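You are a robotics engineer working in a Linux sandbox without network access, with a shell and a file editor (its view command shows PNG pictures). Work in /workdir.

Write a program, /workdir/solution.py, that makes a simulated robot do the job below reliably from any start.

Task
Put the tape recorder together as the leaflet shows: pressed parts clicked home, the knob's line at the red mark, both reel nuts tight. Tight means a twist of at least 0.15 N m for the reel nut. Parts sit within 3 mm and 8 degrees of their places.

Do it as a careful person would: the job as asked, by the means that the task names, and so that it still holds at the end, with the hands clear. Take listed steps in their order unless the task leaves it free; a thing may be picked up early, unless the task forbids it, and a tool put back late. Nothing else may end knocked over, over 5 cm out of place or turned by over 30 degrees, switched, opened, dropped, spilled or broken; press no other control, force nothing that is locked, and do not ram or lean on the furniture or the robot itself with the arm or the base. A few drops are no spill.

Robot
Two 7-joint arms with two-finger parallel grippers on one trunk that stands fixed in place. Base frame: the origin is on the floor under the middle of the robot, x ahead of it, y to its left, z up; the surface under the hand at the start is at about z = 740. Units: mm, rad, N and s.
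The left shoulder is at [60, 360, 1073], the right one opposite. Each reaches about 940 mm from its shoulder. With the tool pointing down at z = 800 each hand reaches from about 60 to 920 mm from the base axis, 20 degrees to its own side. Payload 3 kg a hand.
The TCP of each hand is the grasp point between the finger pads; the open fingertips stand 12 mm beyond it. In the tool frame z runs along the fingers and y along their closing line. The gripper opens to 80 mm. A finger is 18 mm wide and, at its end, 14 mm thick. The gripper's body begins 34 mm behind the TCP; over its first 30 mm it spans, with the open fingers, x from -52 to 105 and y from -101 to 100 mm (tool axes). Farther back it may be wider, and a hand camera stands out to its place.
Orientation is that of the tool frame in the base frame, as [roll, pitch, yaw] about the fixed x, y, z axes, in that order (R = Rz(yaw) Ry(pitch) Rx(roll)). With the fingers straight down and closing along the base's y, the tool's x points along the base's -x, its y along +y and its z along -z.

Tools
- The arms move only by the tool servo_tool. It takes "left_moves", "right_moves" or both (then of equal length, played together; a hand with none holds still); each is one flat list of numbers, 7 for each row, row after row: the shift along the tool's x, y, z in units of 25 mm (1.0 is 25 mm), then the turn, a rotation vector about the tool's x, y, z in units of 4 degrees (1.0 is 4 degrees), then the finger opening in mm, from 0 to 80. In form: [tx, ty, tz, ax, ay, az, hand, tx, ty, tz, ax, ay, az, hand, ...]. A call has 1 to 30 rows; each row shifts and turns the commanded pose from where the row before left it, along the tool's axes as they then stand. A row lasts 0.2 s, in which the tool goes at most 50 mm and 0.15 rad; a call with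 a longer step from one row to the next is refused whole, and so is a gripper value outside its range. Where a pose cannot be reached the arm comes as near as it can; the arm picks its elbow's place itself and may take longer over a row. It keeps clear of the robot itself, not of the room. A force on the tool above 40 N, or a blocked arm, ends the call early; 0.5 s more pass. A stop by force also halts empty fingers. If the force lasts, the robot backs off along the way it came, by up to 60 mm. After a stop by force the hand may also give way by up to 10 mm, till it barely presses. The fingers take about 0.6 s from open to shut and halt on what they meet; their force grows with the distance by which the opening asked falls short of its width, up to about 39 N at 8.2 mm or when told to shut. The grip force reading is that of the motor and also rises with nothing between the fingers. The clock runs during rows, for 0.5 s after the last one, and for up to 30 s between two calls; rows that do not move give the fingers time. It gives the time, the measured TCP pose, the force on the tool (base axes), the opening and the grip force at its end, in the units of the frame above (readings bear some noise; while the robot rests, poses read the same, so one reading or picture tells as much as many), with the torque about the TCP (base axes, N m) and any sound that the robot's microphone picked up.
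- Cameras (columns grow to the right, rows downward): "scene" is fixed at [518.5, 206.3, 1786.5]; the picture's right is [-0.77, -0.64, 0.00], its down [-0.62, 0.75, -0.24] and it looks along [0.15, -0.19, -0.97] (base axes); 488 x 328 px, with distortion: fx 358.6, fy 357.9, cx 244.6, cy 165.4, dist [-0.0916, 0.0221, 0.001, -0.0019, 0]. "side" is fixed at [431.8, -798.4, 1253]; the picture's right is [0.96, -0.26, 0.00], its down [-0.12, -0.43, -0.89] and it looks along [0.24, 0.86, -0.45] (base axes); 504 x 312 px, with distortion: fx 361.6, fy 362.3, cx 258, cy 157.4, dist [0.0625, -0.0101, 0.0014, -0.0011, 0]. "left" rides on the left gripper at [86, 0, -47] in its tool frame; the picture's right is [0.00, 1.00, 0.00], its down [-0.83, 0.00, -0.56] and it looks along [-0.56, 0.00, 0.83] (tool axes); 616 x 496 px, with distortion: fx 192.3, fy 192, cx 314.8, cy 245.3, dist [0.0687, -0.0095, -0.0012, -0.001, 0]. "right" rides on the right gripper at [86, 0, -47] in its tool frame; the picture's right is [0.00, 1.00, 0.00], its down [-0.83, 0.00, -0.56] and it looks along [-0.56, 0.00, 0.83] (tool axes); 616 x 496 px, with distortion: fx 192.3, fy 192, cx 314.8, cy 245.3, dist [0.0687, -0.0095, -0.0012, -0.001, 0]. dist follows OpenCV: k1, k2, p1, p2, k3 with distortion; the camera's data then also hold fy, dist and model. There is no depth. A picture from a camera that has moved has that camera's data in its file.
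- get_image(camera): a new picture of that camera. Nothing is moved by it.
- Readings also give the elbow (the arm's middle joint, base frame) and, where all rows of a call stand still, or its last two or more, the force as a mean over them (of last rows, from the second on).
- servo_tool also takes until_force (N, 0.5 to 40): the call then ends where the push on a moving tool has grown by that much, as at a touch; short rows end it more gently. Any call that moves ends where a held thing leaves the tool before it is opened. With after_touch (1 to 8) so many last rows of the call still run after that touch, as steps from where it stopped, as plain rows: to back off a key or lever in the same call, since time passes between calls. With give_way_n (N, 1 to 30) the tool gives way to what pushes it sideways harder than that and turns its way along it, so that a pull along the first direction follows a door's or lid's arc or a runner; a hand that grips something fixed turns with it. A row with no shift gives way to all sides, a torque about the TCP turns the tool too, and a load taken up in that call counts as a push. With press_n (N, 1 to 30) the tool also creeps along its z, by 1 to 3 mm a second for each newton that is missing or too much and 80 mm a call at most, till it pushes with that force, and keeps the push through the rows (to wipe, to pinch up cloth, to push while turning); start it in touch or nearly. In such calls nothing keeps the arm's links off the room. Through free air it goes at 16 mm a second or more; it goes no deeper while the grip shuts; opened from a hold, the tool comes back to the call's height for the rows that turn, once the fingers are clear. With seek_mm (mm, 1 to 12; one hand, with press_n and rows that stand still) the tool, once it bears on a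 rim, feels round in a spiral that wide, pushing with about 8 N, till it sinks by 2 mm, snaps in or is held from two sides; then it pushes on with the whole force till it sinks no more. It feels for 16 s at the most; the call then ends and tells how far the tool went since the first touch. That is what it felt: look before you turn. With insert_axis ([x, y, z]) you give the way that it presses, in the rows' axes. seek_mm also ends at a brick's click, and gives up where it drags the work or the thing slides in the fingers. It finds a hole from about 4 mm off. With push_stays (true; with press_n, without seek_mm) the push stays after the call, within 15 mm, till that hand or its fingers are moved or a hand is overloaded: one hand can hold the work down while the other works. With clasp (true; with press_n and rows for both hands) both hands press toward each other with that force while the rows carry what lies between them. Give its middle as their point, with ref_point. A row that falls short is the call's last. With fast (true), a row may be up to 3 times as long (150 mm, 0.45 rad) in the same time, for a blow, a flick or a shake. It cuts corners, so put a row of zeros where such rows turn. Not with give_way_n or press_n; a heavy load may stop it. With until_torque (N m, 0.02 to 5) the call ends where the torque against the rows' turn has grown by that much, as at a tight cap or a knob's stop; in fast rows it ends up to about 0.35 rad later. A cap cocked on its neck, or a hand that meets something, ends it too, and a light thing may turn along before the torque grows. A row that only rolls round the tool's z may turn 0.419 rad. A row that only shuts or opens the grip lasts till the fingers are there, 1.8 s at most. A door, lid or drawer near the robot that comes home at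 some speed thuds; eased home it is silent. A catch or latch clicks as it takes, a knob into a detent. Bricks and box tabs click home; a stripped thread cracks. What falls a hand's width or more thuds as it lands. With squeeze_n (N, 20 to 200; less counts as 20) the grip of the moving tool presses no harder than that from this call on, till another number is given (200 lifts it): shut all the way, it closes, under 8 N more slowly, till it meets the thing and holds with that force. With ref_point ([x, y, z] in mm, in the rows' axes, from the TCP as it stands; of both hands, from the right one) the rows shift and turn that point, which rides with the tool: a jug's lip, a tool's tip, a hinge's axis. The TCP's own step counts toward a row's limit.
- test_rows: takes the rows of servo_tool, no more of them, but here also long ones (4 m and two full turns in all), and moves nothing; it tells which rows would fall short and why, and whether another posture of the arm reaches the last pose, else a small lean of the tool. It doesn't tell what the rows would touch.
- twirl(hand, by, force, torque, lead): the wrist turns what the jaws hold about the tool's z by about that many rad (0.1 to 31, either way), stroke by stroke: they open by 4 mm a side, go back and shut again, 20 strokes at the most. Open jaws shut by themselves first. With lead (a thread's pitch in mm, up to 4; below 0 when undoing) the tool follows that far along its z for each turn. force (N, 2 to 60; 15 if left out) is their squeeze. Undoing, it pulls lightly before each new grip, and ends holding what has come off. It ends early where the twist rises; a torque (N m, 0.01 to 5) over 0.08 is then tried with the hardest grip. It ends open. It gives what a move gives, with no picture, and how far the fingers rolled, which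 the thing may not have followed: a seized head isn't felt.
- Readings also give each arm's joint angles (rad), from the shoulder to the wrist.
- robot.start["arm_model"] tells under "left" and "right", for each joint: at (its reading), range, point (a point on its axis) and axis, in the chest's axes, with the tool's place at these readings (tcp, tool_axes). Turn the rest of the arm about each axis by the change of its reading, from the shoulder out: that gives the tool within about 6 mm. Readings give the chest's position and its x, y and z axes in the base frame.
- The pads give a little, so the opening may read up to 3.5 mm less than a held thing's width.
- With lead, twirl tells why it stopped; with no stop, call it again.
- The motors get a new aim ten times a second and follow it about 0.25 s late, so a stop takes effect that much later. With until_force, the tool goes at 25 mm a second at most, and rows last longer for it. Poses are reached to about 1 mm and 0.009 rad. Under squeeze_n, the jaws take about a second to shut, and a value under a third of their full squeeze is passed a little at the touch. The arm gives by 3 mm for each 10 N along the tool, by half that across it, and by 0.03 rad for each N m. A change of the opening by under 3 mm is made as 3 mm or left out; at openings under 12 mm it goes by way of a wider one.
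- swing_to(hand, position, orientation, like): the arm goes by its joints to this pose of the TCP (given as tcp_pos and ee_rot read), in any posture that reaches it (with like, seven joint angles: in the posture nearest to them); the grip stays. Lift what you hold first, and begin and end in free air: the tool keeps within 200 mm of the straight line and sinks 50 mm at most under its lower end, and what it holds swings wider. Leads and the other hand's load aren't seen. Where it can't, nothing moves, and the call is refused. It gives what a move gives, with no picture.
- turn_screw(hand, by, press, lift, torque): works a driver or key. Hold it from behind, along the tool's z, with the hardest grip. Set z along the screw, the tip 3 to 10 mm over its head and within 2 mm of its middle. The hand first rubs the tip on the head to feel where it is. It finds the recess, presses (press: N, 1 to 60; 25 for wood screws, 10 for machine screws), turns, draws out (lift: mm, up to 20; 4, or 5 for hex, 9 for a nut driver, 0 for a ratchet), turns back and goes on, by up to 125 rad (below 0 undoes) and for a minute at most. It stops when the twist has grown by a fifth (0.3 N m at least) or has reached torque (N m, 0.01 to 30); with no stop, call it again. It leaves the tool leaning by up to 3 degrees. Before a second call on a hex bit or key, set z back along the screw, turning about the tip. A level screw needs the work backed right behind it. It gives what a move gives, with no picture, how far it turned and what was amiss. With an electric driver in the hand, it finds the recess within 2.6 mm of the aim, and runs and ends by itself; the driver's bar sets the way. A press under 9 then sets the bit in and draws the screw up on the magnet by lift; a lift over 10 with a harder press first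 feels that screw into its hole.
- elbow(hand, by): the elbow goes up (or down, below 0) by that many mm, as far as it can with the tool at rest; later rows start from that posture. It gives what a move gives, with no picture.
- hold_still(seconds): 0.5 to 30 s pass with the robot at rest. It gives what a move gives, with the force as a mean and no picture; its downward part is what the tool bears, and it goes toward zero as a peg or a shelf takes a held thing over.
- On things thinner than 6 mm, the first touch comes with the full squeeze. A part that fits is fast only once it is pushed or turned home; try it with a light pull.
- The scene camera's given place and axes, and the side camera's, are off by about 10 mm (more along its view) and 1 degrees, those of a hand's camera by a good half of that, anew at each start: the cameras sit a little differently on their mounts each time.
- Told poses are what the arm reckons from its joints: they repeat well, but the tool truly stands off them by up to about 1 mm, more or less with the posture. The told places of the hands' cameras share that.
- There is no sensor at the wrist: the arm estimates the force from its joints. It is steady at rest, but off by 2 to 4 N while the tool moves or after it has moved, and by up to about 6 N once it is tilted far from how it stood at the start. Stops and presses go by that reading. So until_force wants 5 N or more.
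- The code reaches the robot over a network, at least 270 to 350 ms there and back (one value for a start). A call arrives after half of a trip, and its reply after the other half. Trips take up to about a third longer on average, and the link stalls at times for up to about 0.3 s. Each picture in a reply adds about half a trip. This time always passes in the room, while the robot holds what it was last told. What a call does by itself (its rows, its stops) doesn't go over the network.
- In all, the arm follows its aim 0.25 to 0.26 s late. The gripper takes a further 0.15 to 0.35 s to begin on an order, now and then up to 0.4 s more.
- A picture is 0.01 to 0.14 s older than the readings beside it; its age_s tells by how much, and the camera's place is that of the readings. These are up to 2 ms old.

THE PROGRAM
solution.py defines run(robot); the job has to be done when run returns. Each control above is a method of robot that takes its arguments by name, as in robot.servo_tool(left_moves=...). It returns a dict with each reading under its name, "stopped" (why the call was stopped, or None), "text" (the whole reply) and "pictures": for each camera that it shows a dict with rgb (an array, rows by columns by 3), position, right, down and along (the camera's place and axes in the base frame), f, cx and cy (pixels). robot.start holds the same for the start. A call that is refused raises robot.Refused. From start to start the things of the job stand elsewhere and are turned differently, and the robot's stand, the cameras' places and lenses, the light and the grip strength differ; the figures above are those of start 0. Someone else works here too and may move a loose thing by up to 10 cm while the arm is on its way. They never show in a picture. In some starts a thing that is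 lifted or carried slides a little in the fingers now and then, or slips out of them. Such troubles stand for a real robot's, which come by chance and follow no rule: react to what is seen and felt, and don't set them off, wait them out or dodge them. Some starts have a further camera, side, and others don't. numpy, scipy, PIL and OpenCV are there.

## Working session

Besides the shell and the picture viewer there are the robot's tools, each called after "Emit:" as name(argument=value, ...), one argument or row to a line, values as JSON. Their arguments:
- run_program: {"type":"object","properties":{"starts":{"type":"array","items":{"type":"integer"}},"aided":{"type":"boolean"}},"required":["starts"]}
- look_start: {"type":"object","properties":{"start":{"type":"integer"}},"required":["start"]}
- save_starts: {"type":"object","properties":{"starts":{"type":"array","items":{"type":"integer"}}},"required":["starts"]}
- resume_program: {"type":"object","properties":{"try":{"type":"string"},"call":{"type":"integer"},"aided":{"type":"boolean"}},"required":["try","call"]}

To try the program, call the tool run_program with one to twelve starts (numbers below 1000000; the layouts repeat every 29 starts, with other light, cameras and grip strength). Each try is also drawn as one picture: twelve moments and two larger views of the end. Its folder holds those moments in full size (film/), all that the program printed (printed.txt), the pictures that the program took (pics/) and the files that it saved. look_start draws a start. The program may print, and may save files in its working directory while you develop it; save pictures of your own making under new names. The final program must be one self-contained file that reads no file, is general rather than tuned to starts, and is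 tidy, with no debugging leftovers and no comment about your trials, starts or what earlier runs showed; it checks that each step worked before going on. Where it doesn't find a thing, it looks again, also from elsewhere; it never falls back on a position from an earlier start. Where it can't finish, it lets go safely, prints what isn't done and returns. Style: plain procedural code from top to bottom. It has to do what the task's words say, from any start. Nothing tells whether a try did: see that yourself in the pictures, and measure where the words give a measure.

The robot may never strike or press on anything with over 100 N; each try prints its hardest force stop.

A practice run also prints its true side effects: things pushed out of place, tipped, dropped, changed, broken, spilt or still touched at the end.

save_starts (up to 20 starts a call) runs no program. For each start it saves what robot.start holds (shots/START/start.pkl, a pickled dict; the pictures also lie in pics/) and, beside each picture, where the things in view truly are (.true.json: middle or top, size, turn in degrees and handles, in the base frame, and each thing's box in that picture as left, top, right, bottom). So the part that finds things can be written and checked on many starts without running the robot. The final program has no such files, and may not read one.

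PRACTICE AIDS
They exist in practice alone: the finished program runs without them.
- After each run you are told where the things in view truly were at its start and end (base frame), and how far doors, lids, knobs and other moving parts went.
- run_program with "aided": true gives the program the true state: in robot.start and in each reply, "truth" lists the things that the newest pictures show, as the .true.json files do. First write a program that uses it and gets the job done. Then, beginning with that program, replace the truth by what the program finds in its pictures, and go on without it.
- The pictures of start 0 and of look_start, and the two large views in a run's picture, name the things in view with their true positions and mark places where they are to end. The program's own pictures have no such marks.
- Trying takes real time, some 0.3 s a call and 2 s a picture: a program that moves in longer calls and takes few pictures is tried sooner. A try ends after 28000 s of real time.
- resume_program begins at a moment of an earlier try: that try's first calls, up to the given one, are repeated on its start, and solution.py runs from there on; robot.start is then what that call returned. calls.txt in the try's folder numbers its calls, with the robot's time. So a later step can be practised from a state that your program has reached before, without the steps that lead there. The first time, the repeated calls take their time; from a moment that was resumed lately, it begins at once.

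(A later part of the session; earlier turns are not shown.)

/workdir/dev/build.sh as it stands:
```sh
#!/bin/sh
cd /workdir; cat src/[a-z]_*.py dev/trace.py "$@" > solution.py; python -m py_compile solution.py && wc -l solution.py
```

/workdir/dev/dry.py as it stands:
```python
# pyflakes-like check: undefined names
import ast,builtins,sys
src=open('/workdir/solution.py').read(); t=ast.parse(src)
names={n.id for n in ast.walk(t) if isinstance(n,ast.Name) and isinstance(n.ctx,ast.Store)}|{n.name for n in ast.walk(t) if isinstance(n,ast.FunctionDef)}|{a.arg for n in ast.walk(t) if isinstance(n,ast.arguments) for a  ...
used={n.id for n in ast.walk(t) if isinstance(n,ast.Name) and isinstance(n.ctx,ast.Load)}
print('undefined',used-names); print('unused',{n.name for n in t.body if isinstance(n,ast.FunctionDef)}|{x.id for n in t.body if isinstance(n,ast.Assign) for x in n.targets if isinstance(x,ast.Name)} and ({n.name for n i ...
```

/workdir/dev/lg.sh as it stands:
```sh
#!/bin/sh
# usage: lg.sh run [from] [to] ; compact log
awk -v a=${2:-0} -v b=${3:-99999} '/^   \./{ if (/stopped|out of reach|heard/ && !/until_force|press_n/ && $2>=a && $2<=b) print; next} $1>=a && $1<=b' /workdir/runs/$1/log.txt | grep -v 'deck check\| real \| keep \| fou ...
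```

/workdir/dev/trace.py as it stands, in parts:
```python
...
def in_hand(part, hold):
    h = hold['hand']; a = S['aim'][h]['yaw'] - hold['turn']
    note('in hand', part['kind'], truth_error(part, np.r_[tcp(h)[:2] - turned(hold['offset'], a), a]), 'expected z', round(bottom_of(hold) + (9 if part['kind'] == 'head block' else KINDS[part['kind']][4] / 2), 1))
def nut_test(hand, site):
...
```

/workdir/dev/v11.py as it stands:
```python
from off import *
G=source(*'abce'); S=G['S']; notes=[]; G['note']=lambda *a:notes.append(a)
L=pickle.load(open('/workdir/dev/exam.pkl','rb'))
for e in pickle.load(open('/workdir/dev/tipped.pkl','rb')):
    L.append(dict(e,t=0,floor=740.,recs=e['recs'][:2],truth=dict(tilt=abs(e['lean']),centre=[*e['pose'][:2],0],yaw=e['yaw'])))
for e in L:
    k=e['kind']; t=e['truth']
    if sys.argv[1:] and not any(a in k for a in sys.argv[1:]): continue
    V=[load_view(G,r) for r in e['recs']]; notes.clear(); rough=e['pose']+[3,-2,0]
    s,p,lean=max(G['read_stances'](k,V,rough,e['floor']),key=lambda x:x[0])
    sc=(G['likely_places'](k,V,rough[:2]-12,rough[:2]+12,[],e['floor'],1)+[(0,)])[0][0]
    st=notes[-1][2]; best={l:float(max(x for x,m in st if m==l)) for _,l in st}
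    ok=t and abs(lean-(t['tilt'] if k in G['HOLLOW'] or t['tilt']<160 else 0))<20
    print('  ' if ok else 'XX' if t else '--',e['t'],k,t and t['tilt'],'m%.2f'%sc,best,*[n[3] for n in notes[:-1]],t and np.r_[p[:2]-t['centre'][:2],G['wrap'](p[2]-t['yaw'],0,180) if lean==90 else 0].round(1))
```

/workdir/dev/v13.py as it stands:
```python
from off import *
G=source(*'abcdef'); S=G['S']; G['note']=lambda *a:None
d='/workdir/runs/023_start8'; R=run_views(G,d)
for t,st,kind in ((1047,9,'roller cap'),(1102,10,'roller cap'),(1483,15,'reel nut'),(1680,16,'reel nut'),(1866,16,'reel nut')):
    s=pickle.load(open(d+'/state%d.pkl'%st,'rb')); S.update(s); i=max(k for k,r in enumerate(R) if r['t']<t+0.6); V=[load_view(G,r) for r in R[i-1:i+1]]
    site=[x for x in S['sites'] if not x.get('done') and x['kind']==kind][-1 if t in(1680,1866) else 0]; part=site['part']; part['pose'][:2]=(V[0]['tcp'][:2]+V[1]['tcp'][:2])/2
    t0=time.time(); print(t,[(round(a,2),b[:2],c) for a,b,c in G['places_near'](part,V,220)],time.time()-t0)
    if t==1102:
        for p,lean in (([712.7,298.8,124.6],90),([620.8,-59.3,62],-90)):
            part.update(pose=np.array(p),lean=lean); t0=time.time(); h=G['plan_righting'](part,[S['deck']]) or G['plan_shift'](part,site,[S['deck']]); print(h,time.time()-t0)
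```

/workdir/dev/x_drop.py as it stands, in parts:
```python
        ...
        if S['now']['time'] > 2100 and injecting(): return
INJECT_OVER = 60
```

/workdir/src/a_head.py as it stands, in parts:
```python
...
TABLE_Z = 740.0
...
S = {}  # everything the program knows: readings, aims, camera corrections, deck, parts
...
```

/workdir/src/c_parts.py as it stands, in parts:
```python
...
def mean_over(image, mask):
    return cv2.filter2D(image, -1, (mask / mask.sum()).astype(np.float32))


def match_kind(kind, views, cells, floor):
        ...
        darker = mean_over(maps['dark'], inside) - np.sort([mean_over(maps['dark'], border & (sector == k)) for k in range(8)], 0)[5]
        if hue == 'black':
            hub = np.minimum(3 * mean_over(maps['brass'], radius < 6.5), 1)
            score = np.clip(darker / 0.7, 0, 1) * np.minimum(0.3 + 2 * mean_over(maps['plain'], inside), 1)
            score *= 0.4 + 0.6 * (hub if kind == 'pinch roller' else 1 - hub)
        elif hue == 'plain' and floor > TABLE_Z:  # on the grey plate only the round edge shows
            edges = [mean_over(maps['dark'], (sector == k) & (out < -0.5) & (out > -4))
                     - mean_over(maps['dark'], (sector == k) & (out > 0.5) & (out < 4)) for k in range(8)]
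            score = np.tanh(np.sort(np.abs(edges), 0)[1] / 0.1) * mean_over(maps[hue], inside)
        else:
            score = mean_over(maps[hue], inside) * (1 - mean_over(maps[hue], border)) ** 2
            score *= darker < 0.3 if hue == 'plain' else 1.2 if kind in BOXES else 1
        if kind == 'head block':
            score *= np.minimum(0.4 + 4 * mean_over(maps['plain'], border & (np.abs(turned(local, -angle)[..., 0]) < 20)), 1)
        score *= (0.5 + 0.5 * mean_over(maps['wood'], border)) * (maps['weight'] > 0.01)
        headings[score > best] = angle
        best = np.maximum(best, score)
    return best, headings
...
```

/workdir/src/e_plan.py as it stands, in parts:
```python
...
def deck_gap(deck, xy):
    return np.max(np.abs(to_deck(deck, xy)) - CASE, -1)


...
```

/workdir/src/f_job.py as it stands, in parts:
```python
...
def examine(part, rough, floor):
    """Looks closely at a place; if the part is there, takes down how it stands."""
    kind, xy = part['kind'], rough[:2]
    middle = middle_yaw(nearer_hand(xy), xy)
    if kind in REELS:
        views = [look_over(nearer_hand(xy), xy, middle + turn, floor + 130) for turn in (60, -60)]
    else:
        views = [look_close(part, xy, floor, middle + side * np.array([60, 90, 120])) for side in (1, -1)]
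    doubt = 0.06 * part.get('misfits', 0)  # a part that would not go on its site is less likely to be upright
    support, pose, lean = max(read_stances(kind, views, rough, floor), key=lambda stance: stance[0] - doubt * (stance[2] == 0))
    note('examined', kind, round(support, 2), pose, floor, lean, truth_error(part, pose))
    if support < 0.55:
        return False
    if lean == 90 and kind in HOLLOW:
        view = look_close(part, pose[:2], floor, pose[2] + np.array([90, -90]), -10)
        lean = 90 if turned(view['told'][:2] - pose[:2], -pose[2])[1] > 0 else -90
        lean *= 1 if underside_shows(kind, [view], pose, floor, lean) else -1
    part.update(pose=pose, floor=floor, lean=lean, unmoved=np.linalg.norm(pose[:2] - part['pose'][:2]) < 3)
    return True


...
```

```bash
cd /workdir; python - <<'E'
import re
p='src/c_parts.py'; s=open(p).read()
s=s.replace("""            score = np.tanh(np.sort(np.abs(edges), 0)[1] / 0.1) * mean_over(maps[hue], inside)
""","""            score = 0.75 * np.tanh(np.sort(np.abs(edges), 0)[1] / 0.1) * mean_over(maps[hue], inside)
            score *= deck_gap(S['deck'], cells) < -length / 2 - 8
""")
open(p,'w').write(s)
p='src/f_job.py'; s=open(p).read()
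s=s.replace("""    if support < 0.55:
        return False
    if lean == 90""","""    if support < (0.55 if floor == TABLE_Z else 0.6):
        return False
    if lean == 90""")
open(p,'w').write(s)
E
cd dev; python v13.py; python v11.py nut cap
```

```text
1047 [(1.0, array([712. , 297.9]), 740.0), (0.44, array([624. ,  81.9]), 826.3), (0.42, array([668. ,   3.9]), 826.3), (0.39, array([648. ,  67.9]), 812.0)] 0.34838223457336426
1102 [(0.66, array([620.  , -57.45]), 740.0), (0.44, array([622.  , 144.55]), 826.3), (0.39, array([632.  , 174.55]), 812.0), (0.39, array([638.  ,  32.55]), 826.3)] 0.33846616744995117
{'hand': 'left', 'place': array([712.7 , 298.8 , 755.62]), 'yaw': np.float64(-85.39999999999999), 'pitch': 15, 'room': np.float64(1.50393214893856), 'turn': 180, 'offset': array([0., 0.]), 'merit': np.float64(-5.571108227820735), 'width': 11.5, 'opening': 27.7, 'skew': -30, 'end': array([705.  , 364.62]), 'end_yaw': np.float64(-40.000000000000064), 'end_pitch': 15} 1.42464280128479
None 0.039948225021362305
1483 [(0.75, array([740.  , 304.85]), 740.0), (0.49, array([628.  ,  78.85]), 812.0), (0.48, array([646.  , 100.85]), 833.5), (0.45, array([682.  , 400.85]), 740.0)] 0.5551834106445312
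1680 [(0.47, array([738.  ,  -7.25]), 833.5), (0.44, array([780.  ,  96.75]), 833.5), (0.44, array([630.  ,  90.75]), 812.0), (0.37, array([792.  , 106.75]), 812.0)] 0.458646297454834
1866 [(0.57, array([ 658., -198.]), 740.0), (0.48, array([648., 180.]), 833.5), (0.45, array([648.,  38.]), 833.5), (0.41, array([630., 214.]), 812.0)] 0.4607837200164795
   252 roller cap 0 m1.00 {0: 0.72, 180: 0.52, 90: 0.69} [-0.02  0.  ] [ 0.8 -0.2  0. ]
   348 reel nut 0 m0.98 {0: 0.88, 180: 0.16, 90: 0.10999999940395355} [0.15 0.08] [ 0.1 -0.3  0. ]
   268 roller cap 0 m1.00 {0: 1.0, 180: 0.8, 90: 0.62} [-0.02 -0.04] [-0.1 -0.2  0. ]
   349 reel nut 0 m0.99 {0: 1.0, 180: 0.39, 90: 0.11999999731779099} [0.13 0.3 ] [ 0.2 -0.1  0. ]
   986 roller cap 0 m1.00 {0: 0.9, 180: 0.7, 90: 0.67} [-0.01  0.03] [-0.3  0.3  0. ]
   1066 roller cap 86 m1.00 {0: 0.69, 180: 0.49, 90: 0.77} [-0.08 -0.09] [-0.3  0.8  0.8]
-- 1115 roller cap None m0.00 {0: 0.48, 180: 0.28, 90: 0.26} [0.01 0.  ] None
   1135 roller cap 86 m0.89 {0: 0.53, 180: 0.33, 90: 0.71} [0.   0.07] [ 0.8 -0.3  3.8]
   1500 reel nut 0 m1.00 {0: 0.86, 180: 0.06, 90: 0.07999999821186066} [0.01 0.06] [ 0.  -0.5  0. ]
-- 1512 reel nut None m0.15 {0: 0.36, 180: 0.49, 90: 0.15} [0.08 0.3 ] None
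-- 1523 reel nut None m0.18 {0: 0.38, 180: 0.15, 90: 0.18} [ 0.14 -0.16] None
   1571 reel nut 0 m1.00 {0: 0.83, 180: 0.06, 90: 0.11999999731779099} [0.02 0.08] [-0.1  0.   0. ]
-- 1589 reel nut None m0.37 {0: 0.41, 180: 0.05, 90: 0.1599999964237213} [-0.46  0.28] None
-- 1601 reel nut None m0.30 {0: 0.43, 180: 0.12, 90: 0.3} [0.2 0. ] None
   1619 reel nut 0 m1.00 {0: 0.85, 180: 0.02, 90: 0.10000000149011612} [0.   0.07] [-0.1 -0.1  0. ]
-- 1695 reel nut None m0.00 {0: 0.34, 180: 0.02, 90: 0.0} [0.04 0.02] None
-- 1707 reel nut None m0.21 {0: 0.27, 180: 0.11, 90: 0.21} [-0.01  0.09] None
-- 1719 reel nut None m0.22 {0: 0.34, 180: 0.14, 90: 0.15000000596046448} [0.18 0.02] None
-- 1765 reel nut None m0.36 {0: 0.35, 180: 0.05, 90: 0.20000000298023224} [-0.21 -0.1 ] None
-- 1782 reel nut None m0.20 {0: 0.43, 180: 0.11, 90: 0.2} [-0.01  0.18] None
-- 1792 reel nut None m0.28 {0: 0.11, 180: 0.3, 90: 0.12999999523162842} [0.24 0.33] None
   1805 reel nut 0 m0.42 {0: 0.68, 180: 0.58, 90: 0.1599999964237213} [0.07 0.08] [0.7 0.9 0. ]
-- 1879 reel nut None m0.19 {0: 0.3, 180: 0.55, 90: 0.19} [0.5  0.58] None
-- 1891 reel nut None m0.12 {0: 0.3, 180: 0.49, 90: 0.05999999865889549} [0.86 0.03] None
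-- 1904 reel nut None m0.20 {0: 0.4, 180: 0.12, 90: 0.18000000715255737} [-0.05  0.34] None
   1947 reel nut 89 m0.83 {0: 0.54, 180: 0.34, 90: 0.83} [-0.35 -0.05] [2.3 0.8 1.3]
-- 1965 reel nut None m0.35 {0: 0.28, 180: 0.02, 90: 0.2199999988079071} [-0.28 -0.08] None
-- 1980 reel nut None m0.27 {0: 0.09, 180: 0.34, 90: 0.11999999731779099} [0.35 0.15] None
   1994 reel nut 89 m0.83 {0: 0.5, 180: 0.33, 90: 0.83} [-0.33 -0.06] [2.7 0.4 1.9]
   2041 reel nut 0 m1.00 {0: 1.0, 180: 0.1, 90: 0.3799999952316284} [ 0.17 -0.  ] [ 0.4 -0.   0. ]
   0 reel nut 90 m0.91 {0: 0.42, 180: 0.06, 90: 0.91} [-0.62 -0.14] [1.5 1.  0.2]
   0 reel nut 180 m0.64 {0: 0.23, 180: 1.17, 90: 0.4399999976158142} [0.43 0.57] [0.5 0.9 0. ]
   0 reel nut 180 m0.62 {0: 0.18, 180: 1.13, 90: 0.2800000011920929} [0.52 0.52] [0.5 1.1 0. ]
   0 reel nut 180 m0.62 {0: 0.16, 180: 1.17, 90: 0.44999998807907104} [0.5  0.28] [0.3 1.1 0. ]
   0 roller cap 90 m1.00 {0: 0.76, 180: 0.56, 90: 0.8} [-0.12 -0.07] [0.4 0.3 0.4]
   0 roller cap 180 m0.94 {0: 0.94, 180: 1.14, 90: 0.83} [0.5  0.92] [-0.2  0.7  0. ]
   0 roller cap 90 m1.00 {0: 0.77, 180: 0.57, 90: 0.79} [-0.11 -0.14] [-0.3  1.2 -2.7]
   0 roller cap 0 m0.99 {0: 0.9, 180: 0.7, 90: 0.81} [-0.07 -0.05] [0.6 0.7 0. ]
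```

```bash
cd /workdir; sed -i 's/^INJECT_OVER = 60/INJECT_OVER = 999/' dev/x_drop.py; dev/build.sh dev/x_nut.py dev/x_drop.py && python dev/dry.py
```

```text
1709 solution.py
undefined set()
unused {'snapshot'}
```

Emit:
run_program(
  starts=[0,7,4,6],
  aided=true,
)

```text
start 0: the program ran to its end; ended at 1377 s after 603 calls; force stops 0; side effects: none; picture: runs/024_start0/film.png
truly, at the start (base frame, mm): tape recorder middle [866.0, 5.0, 792.0], turned -90.0 degrees; reel platter middle [691.0, -43.0, 745.0], turned -36.0 degrees; full reel middle [833.0, -277.0, 746.0], turned -97.0 degrees; guide roller middle [685.0, 209.0, 747.0], turned 65.0 degrees; reel platter middle [703.0, -215.0, 745.0], turned -100.0 degrees; empty reel middle [804.0, 255.0, 746.0], turned -88.0 degrees; guide roller middle [591.0, 158.0, 747.0], turned -150.0 degrees; pinch roller middle [558.0, 324.0, 747.0], turned -41.0 degrees; reel nut middle [607.0, 220.0, 748.0], turned 66.0 degrees; reel nut middle [581.0, -195.0, 748.0], turned 108.0 degrees; roller cap middle [687.0, -301.0, 746.0], turned -9.0 degrees; roller cap middle [691.0, -346.0, 746.0], turned 77.0 degrees; roller cap middle [710.0, 18.0, 746.0], turned 180.0 degrees; head block middle [691.0, 136.0, 749.0], turned 115.0 degrees; head cover middle [618.0, 30.0, 752.0], turned -6.0 degrees; speed knob middle [582.0, -42.0, 748.0], turned 68.0 degrees
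truly, at the end (base frame, mm): tape recorder middle [709.0, 7.0, 792.0], turned -90.0 degrees; reel platter middle [752.0, 79.0, 817.0], turned -41.0 degrees; full reel middle [751.0, 78.0, 828.0], turned -93.0 degrees; guide roller middle [659.0, 124.0, 819.0], turned 65.0 degrees; reel platter middle [752.0, -65.0, 817.0], turned -101.0 degrees; empty reel middle [752.0, -66.0, 828.0], turned -95.0 degrees; guide roller middle [660.0, -112.0, 819.0], turned -91.0 degrees; pinch roller middle [636.0, -52.0, 819.0], turned -11.0 degrees; reel nut middle [751.0, 79.0, 841.0], turned 37.0 degrees; reel nut middle [752.0, -65.0, 841.0], turned 82.0 degrees; roller cap middle [636.0, -51.0, 833.0], turned -69.0 degrees; roller cap middle [660.0, -111.0, 833.0], turned 77.0 degrees; roller cap middle [659.0, 125.0, 833.0], turned -91.0 degrees; head block middle [651.0, 19.0, 822.0], turned -90.0 degrees; head cover middle [651.0, 19.0, 824.0], turned 90.0 degrees; speed knob middle [625.0, 84.0, 822.0], turned -88.0 degrees
The tape recorder is put together.

start 7: the program ran to its end; ended at 1504 s after 660 calls; force stops 0; side effects: none; picture: runs/024_start7/film.png
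truly, at the start (base frame, mm): tape recorder middle [879.0, -55.0, 792.0], turned 92.0 degrees; reel platter middle [675.0, 201.0, 745.0], turned -115.0 degrees; full reel middle [738.0, -322.0, 746.0], turned -176.0 degrees; guide roller middle [596.0, 141.0, 747.0], turned 164.0 degrees; reel platter middle [676.0, 70.0, 745.0], turned -140.0 degrees; empty reel middle [885.0, 208.0, 746.0], turned -86.0 degrees; guide roller middle [658.0, -126.0, 747.0], turned 10.0 degrees; pinch roller middle [700.0, -39.0, 747.0], turned -39.0 degrees; reel nut middle [732.0, 272.0, 748.0], turned 132.0 degrees; reel nut middle [623.0, -276.0, 748.0], turned 115.0 degrees; roller cap middle [733.0, -154.0, 746.0], turned -109.0 degrees; roller cap middle [712.0, -112.0, 746.0], turned -105.0 degrees; roller cap middle [687.0, -171.0, 746.0], turned 157.0 degrees; head block middle [625.0, 279.0, 749.0], turned -34.0 degrees; head cover middle [584.0, -145.0, 752.0], turned 130.0 degrees; speed knob middle [600.0, -40.0, 748.0], turned -177.0 degrees
truly, at the end (base frame, mm): tape recorder middle [679.0, -53.0, 792.0], turned 90.0 degrees; reel platter middle [637.0, 19.0, 817.0], turned -116.0 degrees; full reel middle [636.0, -125.0, 828.0], turned -147.0 degrees; guide roller middle [729.0, 65.0, 819.0], turned -165.0 degrees; reel platter middle [637.0, -124.0, 817.0], turned 159.0 degrees; empty reel middle [638.0, 19.0, 828.0], turned -34.0 degrees; guide roller middle [728.0, -171.0, 819.0], turned 42.0 degrees; pinch roller middle [753.0, 5.0, 819.0], turned -159.0 degrees; reel nut middle [637.0, 19.0, 841.0], turned -18.0 degrees; reel nut middle [637.0, -125.0, 841.0], turned 86.0 degrees; roller cap middle [753.0, 5.0, 833.0], turned -49.0 degrees; roller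 cap middle [729.0, 65.0, 833.0], turned -75.0 degrees; roller cap middle [728.0, -171.0, 833.0], turned -174.0 degrees; head block middle [737.0, -65.0, 822.0], turned 90.0 degrees; head cover middle [737.0, -65.0, 824.0], turned 90.0 degrees; speed knob middle [763.0, -131.0, 822.0], turned 90.0 degrees
The tape recorder is put together.

start 4: the program ran to its end; ended at 1363 s after 614 calls; force stops 0; side effects: none; picture: runs/024_start4/film.png
truly, at the start (base frame, mm): tape recorder middle [876.0, 8.0, 792.0], turned -98.0 degrees; reel platter middle [671.0, 151.0, 745.0], turned -100.0 degrees; full reel middle [883.0, -265.0, 746.0], turned -85.0 degrees; guide roller middle [589.0, 306.0, 747.0], turned 175.0 degrees; reel platter middle [650.0, -113.0, 745.0], turned 74.0 degrees; empty reel middle [808.0, 298.0, 746.0], turned -29.0 degrees; guide roller middle [703.0, -54.0, 747.0], turned 2.0 degrees; pinch roller middle [582.0, 165.0, 747.0], turned 158.0 degrees; reel nut middle [606.0, 231.0, 748.0], turned 136.0 degrees; reel nut middle [745.0, -285.0, 748.0], turned 58.0 degrees; roller cap middle [693.0, 72.0, 746.0], turned -78.0 degrees; roller cap middle [643.0, -253.0, 746.0], turned 91.0 degrees; roller cap middle [617.0, -321.0, 746.0], turned -40.0 degrees; head block middle [671.0, 10.0, 749.0], turned -93.0 degrees; head cover middle [576.0, 35.0, 752.0], turned -92.0 degrees; speed knob middle [626.0, 2.0, 748.0], turned -42.0 degrees
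truly, at the end (base frame, mm): tape recorder middle [712.0, 9.0, 792.0], turned -90.0 degrees; reel platter middle [754.0, 82.0, 817.0], turned -130.0 degrees; full reel middle [754.0, 81.0, 828.0], turned -92.0 degrees; guide roller middle [662.0, 128.0, 819.0], turned 175.0 degrees; reel platter middle [755.0, -63.0, 817.0], turned 103.0 degrees; empty reel middle [754.0, -63.0, 828.0], turned -93.0 degrees; guide roller middle [663.0, -109.0, 819.0], turned 112.0 degrees; pinch roller middle [638.0, -49.0, 819.0], turned -142.0 degrees; reel nut middle [754.0, 81.0, 841.0], turned 116.0 degrees; reel nut middle [754.0, -63.0, 841.0], turned 40.0 degrees; roller cap middle [662.0, 127.0, 833.0], turned 162.0 degrees; roller cap middle [638.0, -49.0, 833.0], turned 61.0 degrees; roller cap middle [662.0, -109.0, 833.0], turned -40.0 degrees; head block middle [654.0, 21.0, 822.0], turned -90.0 degrees; head cover middle [654.0, 21.0, 824.0], turned -90.0 degrees; speed knob middle [628.0, 87.0, 822.0], turned -89.0 degrees
The tape recorder is put together.

start 6: the program ran to its end; ended at 1366 s after 617 calls; force stops 0; side effects: none; picture: runs/024_start6/film.png
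truly, at the start (base frame, mm): tape recorder middle [882.0, -29.0, 792.0], turned -91.0 degrees; reel platter middle [642.0, 123.0, 745.0], turned 124.0 degrees; full reel middle [827.0, -303.0, 746.0], turned -65.0 degrees; guide roller middle [729.0, 90.0, 747.0], turned -157.0 degrees; reel platter middle [623.0, -94.0, 745.0], turned 34.0 degrees; empty reel middle [825.0, 217.0, 746.0], turned 66.0 degrees; guide roller middle [715.0, 229.0, 747.0], turned 44.0 degrees; pinch roller middle [653.0, 274.0, 747.0], turned 149.0 degrees; reel nut middle [661.0, 215.0, 748.0], turned -55.0 degrees; reel nut middle [664.0, -363.0, 748.0], turned -17.0 degrees; roller cap middle [696.0, -264.0, 746.0], turned -87.0 degrees; roller cap middle [690.0, -28.0, 746.0], turned -42.0 degrees; roller cap middle [685.0, -65.0, 746.0], turned 17.0 degrees; head block middle [689.0, -148.0, 749.0], turned -84.0 degrees; head cover middle [610.0, -251.0, 752.0], turned -132.0 degrees; speed knob middle [594.0, -161.0, 748.0], turned 110.0 degrees
truly, at the end (base frame, mm): tape recorder middle [708.0, -29.0, 792.0], turned -89.0 degrees; reel platter middle [750.0, 43.0, 817.0], turned 94.0 degrees; full reel middle [750.0, 42.0, 828.0], turned -91.0 degrees; guide roller middle [659.0, -147.0, 819.0], turned 142.0 degrees; reel platter middle [751.0, -100.0, 817.0], turned 94.0 degrees; empty reel middle [752.0, -100.0, 828.0], turned 27.0 degrees; guide roller middle [657.0, 89.0, 819.0], turned 44.0 degrees; pinch roller middle [634.0, -87.0, 819.0], turned 89.0 degrees; reel nut middle [750.0, 44.0, 841.0], turned -75.0 degrees; reel nut middle [751.0, -100.0, 841.0], turned -42.0 degrees; roller cap middle [659.0, -147.0, 833.0], turned -87.0 degrees; roller cap middle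 [657.0, 89.0, 833.0], turned -131.0 degrees; roller cap middle [635.0, -87.0, 833.0], turned 17.0 degrees; head block middle [650.0, -17.0, 822.0], turned -89.0 degrees; head cover middle [650.0, -17.0, 824.0], turned -89.0 degrees; speed knob middle [624.0, 48.0, 822.0], turned -90.0 degrees
The tape recorder is put together.
```

```bash
cd /workdir; for s in 0 7 4 6; do echo == $s; grep -h 'NUT\|twirl \|SOUND' runs/024_start$s/log.txt | sed 's/np.float[0-9]*//g; s/  */ /g' | cut -c1-230; done
```

```text
== 0
901 twirl 4.6 14.992
966 twirl 1.7 29.984
1014 twirl 0.0 37.908
1016 NUT open w 39.5 gf 0.0 z 846.8 yaw 128.2
1034 NUT open T [ 0.2 0.14 0.2 0.15 0.01 0.02 0.06 0.15 0.17 0.07 0.05 0.15 0.04 -0.03 0.19 0.01] mean 0.074 yaws [(56.0, 841.0)]
1041 NUT shut w 24.4 gf 38.6 z 846.7 yaw 128.5
1060 NUT shut T [0.47 0.44 0.48 0.32 0.46 0.52 0.39 0.45 0.5 0.48 0.65 0.59 0.67 0.59 0.66 0.49] mean 0.538 yaws [(56.0, 841.0), (53.0, 841.0), (46.0, 841.0), (40.0, 841.0), (38.0, 841.0)]
1068 NUT shut w 25.2 gf 38.7 z 846.6 yaw 128.3
1087 NUT shut T [0.22 0.24 0.31 0.29 0.12 0. 0.05 0.24 0.21 0.22 0.24 0.36 0.52 0.52 0.51 0.49] mean 0.29 yaws [(38.0, 841.0), (38.0, 841.0), (38.0, 841.0), (38.0, 841.0), (37.0, 841.0)]
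1174 twirl 4.8 14.992
1238 twirl 0.9 29.984
1290 twirl 0.1 39.583
1293 NUT open w 39.5 gf 0.0 z 847.7 yaw 123.7
1311 NUT open T [ 0.03 0.02 -0.02 0.02 -0.06 0.01 0.07 -0.08 -0.03 -0.2 0. -0.03 0.05 -0.05 -0.02 0.05] mean -0.024 yaws [(89.0, 841.0)]
1318 NUT shut w 24.4 gf 39.1 z 847.5 yaw 123.8
1337 NUT shut T [0.39 0.38 0.42 0.45 0.39 0.43 0.36 0.34 0.41 0.24 0.3 0.03 0.17 0.16 0.24 0.23] mean 0.275 yaws [(89.0, 841.0), (87.0, 841.0), (85.0, 841.0), (84.0, 841.0), (84.0, 841.0)]
1346 NUT shut w 24.4 gf 39.2 z 848.0 yaw 123.7
1364 NUT shut T [-0.06 0.13 0.14 0.17 0.41 0.24 0.33 0.43 0.28 0.37 0.23 0.23 0.22 0.24 0.14 0.27] mean 0.283 yaws [(84.0, 841.0), (84.0, 841.0), (83.0, 841.0), (83.0, 841.0), (82.0, 841.0)]
== 7
1024 twirl 5.4 14.992
1088 twirl 2.6 29.984
1136 twirl 0.4 38.082
1139 NUT open w 38.6 gf 0.0 z 847.1 yaw -118.2
1156 NUT open T [-0.2 -0.17 -0.22 -0.22 -0.23 -0.23 -0.1 -0.07 -0.16 -0.17 -0.12 -0.24 -0.13 -0.08 -0.2 -0.25] mean -0.165 yaws [(100.0, 841.0)]
1163 NUT shut w 24.6 gf 32.0 z 846.9 yaw -117.9
1182 NUT shut T [-0.02 0. 0.18 0.1 0.15 0.24 0.14 0.2 0.2 0.04 0.16 0.17 0.07 0.05 0.02 -0.03] mean 0.118 yaws [(100.0, 841.0), (96.0, 841.0), (91.0, 841.0), (91.0, 841.0), (90.0, 841.0)]
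1191 NUT shut w 24.8 gf 32.1 z 847.2 yaw -118.2
1210 NUT shut T [-0.1 -0.13 -0.12 -0.16 0.01 0.11 0.28 0.39 0.47 0.39 0.02 0.26 0.07 0.03 -0.02 -0.21] mean 0.15 yaws [(90.0, 841.0), (90.0, 841.0), (89.0, 841.0), (87.0, 841.0), (86.0, 841.0)]
1297 twirl 4.5 14.992
1360 twirl 1.2 29.984
1416 twirl 0.8 38.344
1418 NUT open w 38.4 gf 0.0 z 847.5 yaw 133.6
1436 NUT open T [-0.2 -0.21 -0.16 -0.27 -0.2 -0.16 -0.16 -0.06 -0.1 -0.03 -0.1 -0.06 0.04 -0.11 -0.15 -0.17] mean -0.105 yaws [(-10.0, 841.0)]
1443 NUT shut w 24.4 gf 31.9 z 847.0 yaw 133.9
1463 NUT shut T [ 0.25 0.2 0.25 0.26 0.29 0.39 0.49 0.38 0.49 0.16 0.19 -0.01 -0.09 -0.15 -0.07 -0.09] mean 0.165 yaws [(-10.0, 841.0), (-11.0, 841.0), (-16.0, 841.0), (-17.0, 841.0), (-17.0, 841.0)]
1472 NUT shut w 24.8 gf 31.6 z 847.7 yaw 134.0
1492 NUT shut T [-0.06 -0.04 -0.03 -0.11 0.17 0.27 0.4 0.33 0.32 0.17 0.05 0.1 0.01 0.01 0. 0.03] mean 0.155 yaws [(-17.0, 841.0), (-17.0, 841.0), (-17.0, 841.0), (-18.0, 841.0), (-18.0, 841.0)]
== 4
901 twirl 4.5 14.992
955 twirl 1.5 29.984
1014 twirl -0.1 38.327
1016 NUT open w 38.8 gf 0.1 z 847.5 yaw 119.0
1033 NUT open T [-0.04 -0.01 -0.01 0. -0.04 -0.08 -0.06 -0.05 0. -0.06 -0.08 -0.02 -0.11 -0.13 -0.02 0.01] mean -0.053 yaws [(121.0, 841.0)]
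1040 NUT shut w 24.7 gf 25.7 z 847.7 yaw 119.1
1058 NUT shut T [0.19 0.27 0.25 0.26 0.24 0.33 0.26 0.23 0.25 0.23 0.23 0.23 0.14 0.11 0.18 0.05] mean 0.207 yaws [(121.0, 841.0), (120.0, 841.0), (119.0, 841.0), (119.0, 841.0), (118.0, 841.0)]
1066 NUT shut w 24.3 gf 26.1 z 847.5 yaw 119.2
1084 NUT shut T [ 0.09 0.24 0.19 0.2 0.18 0.17 0.12 0.19 0.2 0.2 0.2 0.12 0.1 0.03 -0.04 0. ] mean 0.122 yaws [(118.0, 841.0), (118.0, 841.0), (117.0, 841.0), (116.0, 841.0), (116.0, 841.0)]
1169 twirl 4.2 14.992
1232 twirl 2.1 29.984
1280 twirl 0.9 37.821
1283 NUT open w 39.1 gf 0.1 z 848.7 yaw -147.1
1300 NUT open T [-0.01 0.03 -0.03 -0.04 0. 0.04 -0.02 0. 0.02 0.01 -0.02 0.05 0.14 0.14 0.1 0.13] mean 0.049 yaws [(43.0, 841.0)]
1307 NUT shut w 25.1 gf 26.5 z 848.7 yaw -146.9
1325 NUT shut T [0.37 0.33 0.32 0.31 0.23 0.18 0.23 0.18 0.19 0.17 0.19 0.2 0.22 0.19 0.11 0.25] mean 0.195 yaws [(43.0, 841.0), (42.0, 841.0), (41.0, 841.0), (41.0, 841.0), (41.0, 841.0)]
1333 NUT shut w 25.1 gf 25.8 z 848.5 yaw -146.8
1351 NUT shut T [0.41 0.43 0.37 0.29 0.28 0.19 0.19 0.24 0.2 0.17 0.15 0.2 0.14 0.26 0.27 0.17] mean 0.205 yaws [(41.0, 841.0), (40.0, 841.0), (40.0, 841.0), (40.0, 841.0), (40.0, 841.0)]
== 6
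895 twirl 3.4 14.992
957 twirl 1.3 29.984
1012 twirl 0.4 38.17
1015 NUT open w 38.4 gf 0.1 z 848.1 yaw 151.0
1031 NUT open T [-0.16 -0.25 -0.08 0.01 0.06 0.05 0.05 -0.07 -0.07 -0.11 -0.12 -0.05 -0.06 -0.07 -0.11 0.01] mean -0.041 yaws [(-65.0, 841.0)]
1038 NUT shut w 24.5 gf 30.0 z 848.2 yaw 151.2
1056 NUT shut T [0.27 0.19 0.12 0.12 0.21 0.3 0.22 0.36 0.19 0.3 0.18 0.28 0.22 0.23 0.19 0.06] mean 0.228 yaws [(-65.0, 841.0), (-68.0, 841.0), (-72.0, 841.0), (-73.0, 841.0), (-74.0, 841.0)]
1065 NUT shut w 24.8 gf 29.8 z 848.1 yaw 151.1
1083 NUT shut T [-0.06 -0.06 -0.02 -0.11 -0.19 0.06 0.13 0.16 0.36 0.2 0.28 0.16 0.1 0.16 0.08 0.15] mean 0.138 yaws [(-74.0, 841.0), (-74.0, 841.0), (-74.0, 841.0), (-75.0, 841.0), (-75.0, 841.0)]
1171 twirl 4.6 14.992
1233 twirl 1.8 29.984
1284 twirl 0.4 39.199
1286 NUT open w 38.4 gf 0.0 z 847.2 yaw -178.4
1303 NUT open T [-0.02 -0.03 0.01 0.1 0.1 0.14 0.12 0.03 -0.02 0.02 0.05 0.06 0. 0. 0.15 0.14] mean 0.066 yaws [(-35.0, 841.0)]
1310 NUT shut w 24.5 gf 29.7 z 847.0 yaw -178.4
1328 NUT shut T [0.16 0.26 0.31 0.27 0.36 0.33 0.32 0.23 0.28 0.24 0.3 0.23 0.32 0.15 0.18 0.18] mean 0.26 yaws [(-35.0, 841.0), (-36.0, 841.0), (-39.0, 841.0), (-40.0, 841.0), (-40.0, 841.0)]
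1336 NUT shut w 24.8 gf 30.5 z 847.2 yaw -178.1
1354 NUT shut T [ 0.06 0.12 -0.03 0.1 0.3 0.35 0.37 0.37 0.34 0.31 0.32 0.24 0.27 0.23 0.15 0.2 ] mean 0.288 yaws [(-40.0, 841.0), (-40.0, 841.0), (-41.0, 841.0), (-42.0, 841.0), (-42.0, 841.0)]
```

```bash
cd /workdir; for s in 0 7 4 6; do echo == $s; grep -B1 ' twirl ' runs/024_start$s/log.txt | grep '^   \.' | sed 's/np.float[0-9]*//g; s/  */ /g' | cut -c1-330 | sed -n '3p;6p'; done; for s in 0 7 4 6; do echo == $s; W=140 dev/lg.sh 024_start$s | grep -i 'LOST\|ORACLE\|failed\|places\|examined\|lane check\|STOPPED\|peck\|true up'; done
```

```text
== 0
 . 1013.9 l p[751.2, 79.3, 846.8] F[0.5, -1.5, -0.2] w39.5 fingers rolled: 7.924 strokes: 5 stopped: the twist at the wrist rose to the torque asked for
 . 1290.4 r p[751.9, -65.2, 847.7] F[0.3, -0.4, 2.7] w39.5 fingers rolled: 9.599 strokes: 5 stopped: the twist at the wrist rose to the torque asked for
== 7
 . 1135.8 r p[637.5, -124.4, 847.1] F[-1.4, -0.4, 0.5] w38.6 fingers rolled: 8.098 strokes: 6 stopped: the twist at the wrist rose to the torque asked for
 . 1415.8 l p[637.0, 19.0, 847.5] F[0.2, -1.3, 2.5] w38.4 fingers rolled: 8.36 strokes: 6 stopped: the twist at the wrist rose to the torque asked for
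== 4
 . 1014.0 l p[754.7, 81.9, 847.5] F[-1.4, 1.9, 0.3] w38.8 fingers rolled: 8.343 strokes: 6 stopped: the twist at the wrist rose to the torque asked for
 . 1280.5 r p[754.4, -63.3, 848.7] F[-0.4, 1.0, -1.7] w39.1 fingers rolled: 7.837 strokes: 5 stopped: the twist at the wrist rose to the torque asked for
== 6
 . 1012.3 l p[749.7, 44.0, 848.1] F[-0.3, -0.7, -0.3] w38.4 fingers rolled: 8.186 strokes: 6 stopped: the twist at the wrist rose to the torque asked for
 . 1283.7 r p[749.2, -100.6, 847.3] F[-1.1, 1.1, 1.0] w38.4 fingers rolled: 9.215 strokes: 5 stopped: the twist at the wrist rose to the torque asked for
== 0
421 true up speed knob 3.8 E [0.3 0.7] 2.0 tilt 0 z 822.0
436 true up speed knob 1.8 E [0.4 0.9] 0.0 tilt 0 z 822.0
769 peck [0. 0.] 21.6
776 true up full reel -0.7 E [0.5 1. ] 0.5 tilt 0 z 828.0
807 peck [0. 0.] 2.9
816 peck [-1.7 0. ] 22.5
823 true up empty reel -3.2 E [-0.1 1. ] -0.0 tilt 0 z 828.0
 . 1013.9 l p[751.2, 79.3, 846.8] F[0.5, -1.5, -0.2] w39.5 fingers rolled: 7.924 strokes: 5 stopped: the twist at the wrist rose to the torq
 . 1290.4 r p[751.9, -65.2, 847.7] F[0.3, -0.4, 2.7] w39.5 fingers rolled: 9.599 strokes: 5 stopped: the twist at the wrist rose to the torq
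== 7
65 places head cover [(0.85, ([588., -86., 135.]), 740.0), (0.32, ([566., -66., 135.]), 740.0)]
80 examined head cover 0.96 [586.1 -84.52 136.85] 740.0 0 E [0.1 0.5] -0.2 tilt 0 z 752.0
80 ORACLE good head cover truth [586.0, -85.0, 752.0] 137.0 0 740.0 mine True [586.1 -84.52 136.85] 0 740.0
548 true up speed knob -0.8 E [-0.1 0.6] -1.0 tilt 0 z 822.0
883 peck [0. 0.] 2.5
890 peck [-1.7 0. ] 22.4
896 true up full reel -3.3 E [1.2 0.8] -1.5 tilt 0 z 828.0
927 peck [0. 0.] 1.7
936 peck [-1.7 0. ] 22.7
943 true up empty reel -2.3 E [-0.2 0.8] -0.5 tilt 0 z 828.0
 . 1135.8 r p[637.5, -124.4, 847.1] F[-1.4, -0.4, 0.5] w38.6 fingers rolled: 8.098 strokes: 6 stopped: the twist at the wrist rose to the to
 . 1415.8 l p[637.0, 19.0, 847.5] F[0.2, -1.3, 2.5] w38.4 fingers rolled: 8.36 strokes: 6 stopped: the twist at the wrist rose to the torque
== 4
447 true up speed knob 1.7 E [0.8 1. ] 1.0 tilt 0 z 822.0
759 peck [0. 0.] 2.6
763 peck [-1.7 0. ] 1.3
769 peck [1.7 0. ] 9.5
777 true up full reel -0.3 E [0. 1.1] 1.0 tilt 0 z 828.0
804 peck [0. 0.] 1.7
813 peck [-1.7 0. ] 22.3
820 true up empty reel -1.1 E [0.8 1.1] 1.2 tilt 0 z 828.0
 . 1014.0 l p[754.7, 81.9, 847.5] F[-1.4, 1.9, 0.3] w38.8 fingers rolled: 8.343 strokes: 6 stopped: the twist at the wrist rose to the torqu
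 . 1280.5 r p[754.4, -63.3, 848.7] F[-0.4, 1.0, -1.7] w39.1 fingers rolled: 7.837 strokes: 5 stopped: the twist at the wrist rose to the tor
== 6
443 true up speed knob -0.0 E [-0.2 0.3] 0.5 tilt 0 z 822.0
772 peck [0. 0.] 22.3
778 true up full reel 0.4 E [0.4 0.2] 1.0 tilt 0 z 828.0
806 peck [0. 0.] 3.7
814 peck [-1.7 0. ] 22.9
821 true up empty reel -1.8 E [-0.3 -0.8] 0.7 tilt 0 z 828.0
 . 1012.3 l p[749.7, 44.0, 848.1] F[-0.3, -0.7, -0.3] w38.4 fingers rolled: 8.186 strokes: 6 stopped: the twist at the wrist rose to the tor
 . 1283.7 r p[749.2, -100.6, 847.3] F[-1.1, 1.1, 1.0] w38.4 fingers rolled: 9.215 strokes: 5 stopped: the twist at the wrist rose to the tor
```

```bash
cd /workdir; for s in 0 7 4 6; do echo == $s; W=120 dev/lg.sh 024_start$s | grep 'in hand' | sed 's/in hand //; s/expected z/ez/; s/tilt /t/' | awk '{printf "%s | ", $0} END {print ""}'; done; grep -h ' real ' runs/024_start0/log.txt | tail -1
```

```text
== 0
360 head block E [-0.8 -0.1] 0.2 t0 z 844.0 ez 842.9 | 404 speed knob E [0.8 0.2] -1.9 t1 z 844.0 ez 846.0 | 460 head cover E [ 0.7 -0.1] 0.2 t0 z 857.0 ez 856.8 | 500 pinch roller E [-1. 0.2] 0.0 t0 z 856.0 ez 855.2 | 533 guide roller E [-0.2 0.9] 0.0 t0 z 856.0 ez 856.5 | 563 guide roller E [ 0. -0.3] 0.0 t0 z 854.0 ez 854.1 | 596 roller cap E [ 0. -1.] 0.0 t0 z 853.0 ez 853.4 | 628 roller cap E [-0.1 -1. ] 0.0 t0 z 854.0 ez 853.8 | 662 roller cap E [-0.2 -0.1] 0.0 t0 z 855.0 ez 854.4 | 696 reel platter E [-0.3 -0.1] 0.0 t0 z 863.0 ez 862.3 | 730 reel platter E [-0.2 0.1] 0.0 t0 z 863.0 ez 863.2 | 761 full reel E [0.7 3.7] 2.2 t0 z 864.0 ez 863.6 | 797 empty reel E [0.7 4.2] 3.2 t0 z 865.0 ez 864.6 | 840 reel nut E [-0.1 0.2] 0.0 t0 z 866.0 ez 866.6 | 1115 reel nut E [-0.8 0.7] 0.0 t0 z 866.0 ez 865.5 | 
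== 7
476 head block E [0.6 0. ] -0.2 t0 z 844.0 ez 843.4 | 528 speed knob E [-0.1 -0.2] -0.9 t0 z 845.0 ez 844.4 | 568 head cover E [0.6 0.4] -0.2 t0 z 856.0 ez 856.3 | 610 pinch roller E [0.7 0.1] 0.0 t0 z 855.0 ez 854.6 | 643 guide roller E [1.2 0.4] 0.0 t0 z 855.0 ez 854.7 | 677 guide roller E [-0.5 -0.1] 0.0 t0 z 855.0 ez 855.3 | 712 roller cap E [0.9 1. ] 0.0 t1 z 854.0 ez 854.0 | 742 roller cap E [ 0. -0.5] 0.0 t0 z 855.0 ez 854.8 | 773 roller cap E [-0.1 0.2] 0.0 t0 z 854.0 ez 853.6 | 810 reel platter E [-0.2 -0.9] 0.0 t0 z 863.0 ez 862.5 | 841 reel platter E [ 0.3 -0.6] 0.0 t0 z 863.0 ez 862.8 | 876 full reel E [0.4 1.2] 1.8 t0 z 864.0 ez 864.6 | 917 empty reel E [-2.5 2.8] 1.8 t0 z 865.0 ez 864.6 | 965 reel nut E [-0.2 0.6] 0.0 t0 z 866.0 ez 865.6 | 1237 reel nut E [-0.3 0. ] 0.0 t0 z 867.0 ez 867.2 | 
== 4
393 head block E [ 1.8 -0.1] 0.3 t0 z 845.0 ez 844.2 | 431 speed knob E [ 0.3 -0.1] 0.3 t0 z 846.0 ez 845.9 | 467 head cover E [1.2 1. ] 0.3 t0 z 857.0 ez 857.3 | 500 pinch roller E [0.1 0. ] 0.0 t1 z 854.0 ez 854.0 | 530 guide roller E [0.5 0.3] 0.0 t0 z 856.0 ez 855.4 | 560 guide roller E [0.6 0.3] 0.0 t0 z 855.0 ez 855.1 | 589 roller cap E [ 1.1 -0.3] 0.0 t0 z 854.0 ez 853.8 | 619 roller cap E [-0.4 0.2] 0.0 t0 z 854.0 ez 853.8 | 650 roller cap E [1.2 0.5] 0.0 t0 z 853.0 ez 853.0 | 683 reel platter E [0.3 0.3] 0.0 t0 z 862.0 ez 862.5 | 723 reel platter E [0.1 0.2] 0.0 t0 z 863.0 ez 863.3 | 752 full reel E [1.6 3. ] 1.3 t0 z 864.0 ez 863.6 | 796 empty reel E [1.3 2.6] 2.1 t0 z 864.0 ez 865.0 | 835 reel nut E [-0.2 1.2] 0.0 t0 z 865.0 ez 865.4 | 1110 reel nut E [0.7 0.8] 0.0 t0 z 866.0 ez 866.1 | 
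== 6
381 head block E [-0.8 0.5] -0.5 t0 z 844.0 ez 843.0 | 427 speed knob E [-0.2 0.4] 1.5 t0 z 847.0 ez 846.6 | 460 head cover E [ 0.5 -0.5] -0.5 t0 z 857.0 ez 856.9 | 498 pinch roller E [0.1 0.2] 0.0 t0 z 855.0 ez 855.1 | 532 guide roller E [ 0. -0.6] 0.0 t0 z 855.0 ez 855.3 | 558 guide roller E [0.7 0.1] 0.0 t0 z 854.0 ez 854.3 | 592 roller cap E [-0.3 -0.6] 0.0 t1 z 854.0 ez 853.4 | 625 roller cap E [0.1 1.2] 0.0 t0 z 854.0 ez 854.6 | 659 roller cap E [-0.3 -0.2] 0.0 t1 z 854.0 ez 853.8 | 693 reel platter E [-0.2 0.3] 0.0 t0 z 864.0 ez 863.6 | 729 reel platter E [-0.1 0.1] 0.0 t0 z 863.0 ez 863.0 | 761 full reel E [-0.2 1.8] -0.5 t0 z 864.0 ez 863.4 | 799 empty reel E [0.3 1.4] 1.5 t0 z 865.0 ez 865.0 | 837 reel nut E [0. 0.] 0.0 t0 z 867.0 ez 867.2 | 1112 reel nut E [ 0.5 -1.1] 0.0 t1 z 868.0 ez 867.8 | 
1094 real 2059 cpu 39 calls 359 pics 96
```

```bash
cd /workdir; for s in 0 7 4 6; do echo == $s; W=120 dev/lg.sh 024_start$s | grep 'touch \|pressed ' | sed 's/\[.*\]//' | awk '{printf "%s | ", $0} END {print ""}' | sed 's/roller //g; s/head //g; s/reel //g; s/speed //g; s/touch/t/g; s/pressed/p/g'; done
```

```text
== 0
366 t block 7.2  | 375 p block 0.1 True | 410 t knob 3.9  | 416 p knob 2.8 True | 470 t cover 1.3  | 476 p cover 0.2 True | 506 t pinch 13.0  | 512 p pinch -0.1 False | 542 t guide 0.2  | 542 p guide 0.2 False | 571 t guide 0.1  | 571 p guide 0.1 False | 603 t cap 2.0  | 605 p cap 0.9 True | 637 t cap 2.1  | 640 p cap 0.8 True | 668 t cap 1.8  | 670 p cap 0.5 True | 705 t platter 0.3  | 705 p platter 0.3 False | 740 t platter 0.0  | 740 p platter 0.0 False | 848 t nut 7.4  | 1120 t nut 7.6  | 
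== 7
483 t block 6.4  | 491 p block 0.2 True | 535 t knob 9.5  | 543 p knob 0.8 True | 578 t cover 1.7  | 582 p cover 0.3 True | 618 t pinch 0.2  | 618 p pinch 0.2 False | 652 t guide 0.0  | 652 p guide 0.0 False | 688 t guide -0.2  | 688 p guide -0.2 False | 718 t cap 1.8  | 720 p cap 0.7 True | 748 t cap 5.1  | 752 p cap 0.5 True | 780 t cap 6.4  | 784 p cap 0.7 True | 822 t platter -0.2  | 822 p platter -0.2 False | 852 t platter 0.0  | 852 p platter 0.0 False | 972 t nut 7.8  | 1245 t nut 7.6  | 
== 4
398 t block 7.9  | 409 p block 0.0 True | 439 t knob 1.7  | 443 p knob 0.4 True | 474 t cover 1.6  | 480 p cover 0.1 True | 510 t pinch 0.0  | 510 p pinch 0.0 False | 538 t guide -0.3  | 538 p guide -0.3 False | 569 t guide 0.4  | 569 p guide 0.4 False | 594 t cap 1.8  | 596 p cap 0.5 True | 627 t cap 1.9  | 629 p cap 0.8 True | 658 t cap 2.0  | 662 p cap 0.8 True | 690 t platter 28.3  | 698 p platter 1.2 False | 733 t platter -0.2  | 733 p platter -0.2 False | 840 t nut 7.6  | 1117 t nut 7.6  | 
== 6
388 t block 8.0  | 401 p block 0.0 True | 434 t knob 8.0  | 439 p knob 0.6 True | 468 t cover 1.4  | 472 p cover 0.2 True | 504 t pinch 13.6  | 511 p pinch -0.1 False | 539 t guide -0.1  | 539 p guide -0.1 False | 567 t guide 13.2  | 568 p guide -0.2 False | 598 t cap 6.2  | 602 p cap 0.3 True | 632 t cap 6.5  | 637 p cap 0.6 True | 667 t cap 1.8  | 669 p cap 0.6 True | 704 t platter -0.1  | 704 p platter -0.1 False | 740 t platter 0.1  | 740 p platter 0.1 False | 842 t nut 7.2  | 1119 t nut 7.5  | 
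```

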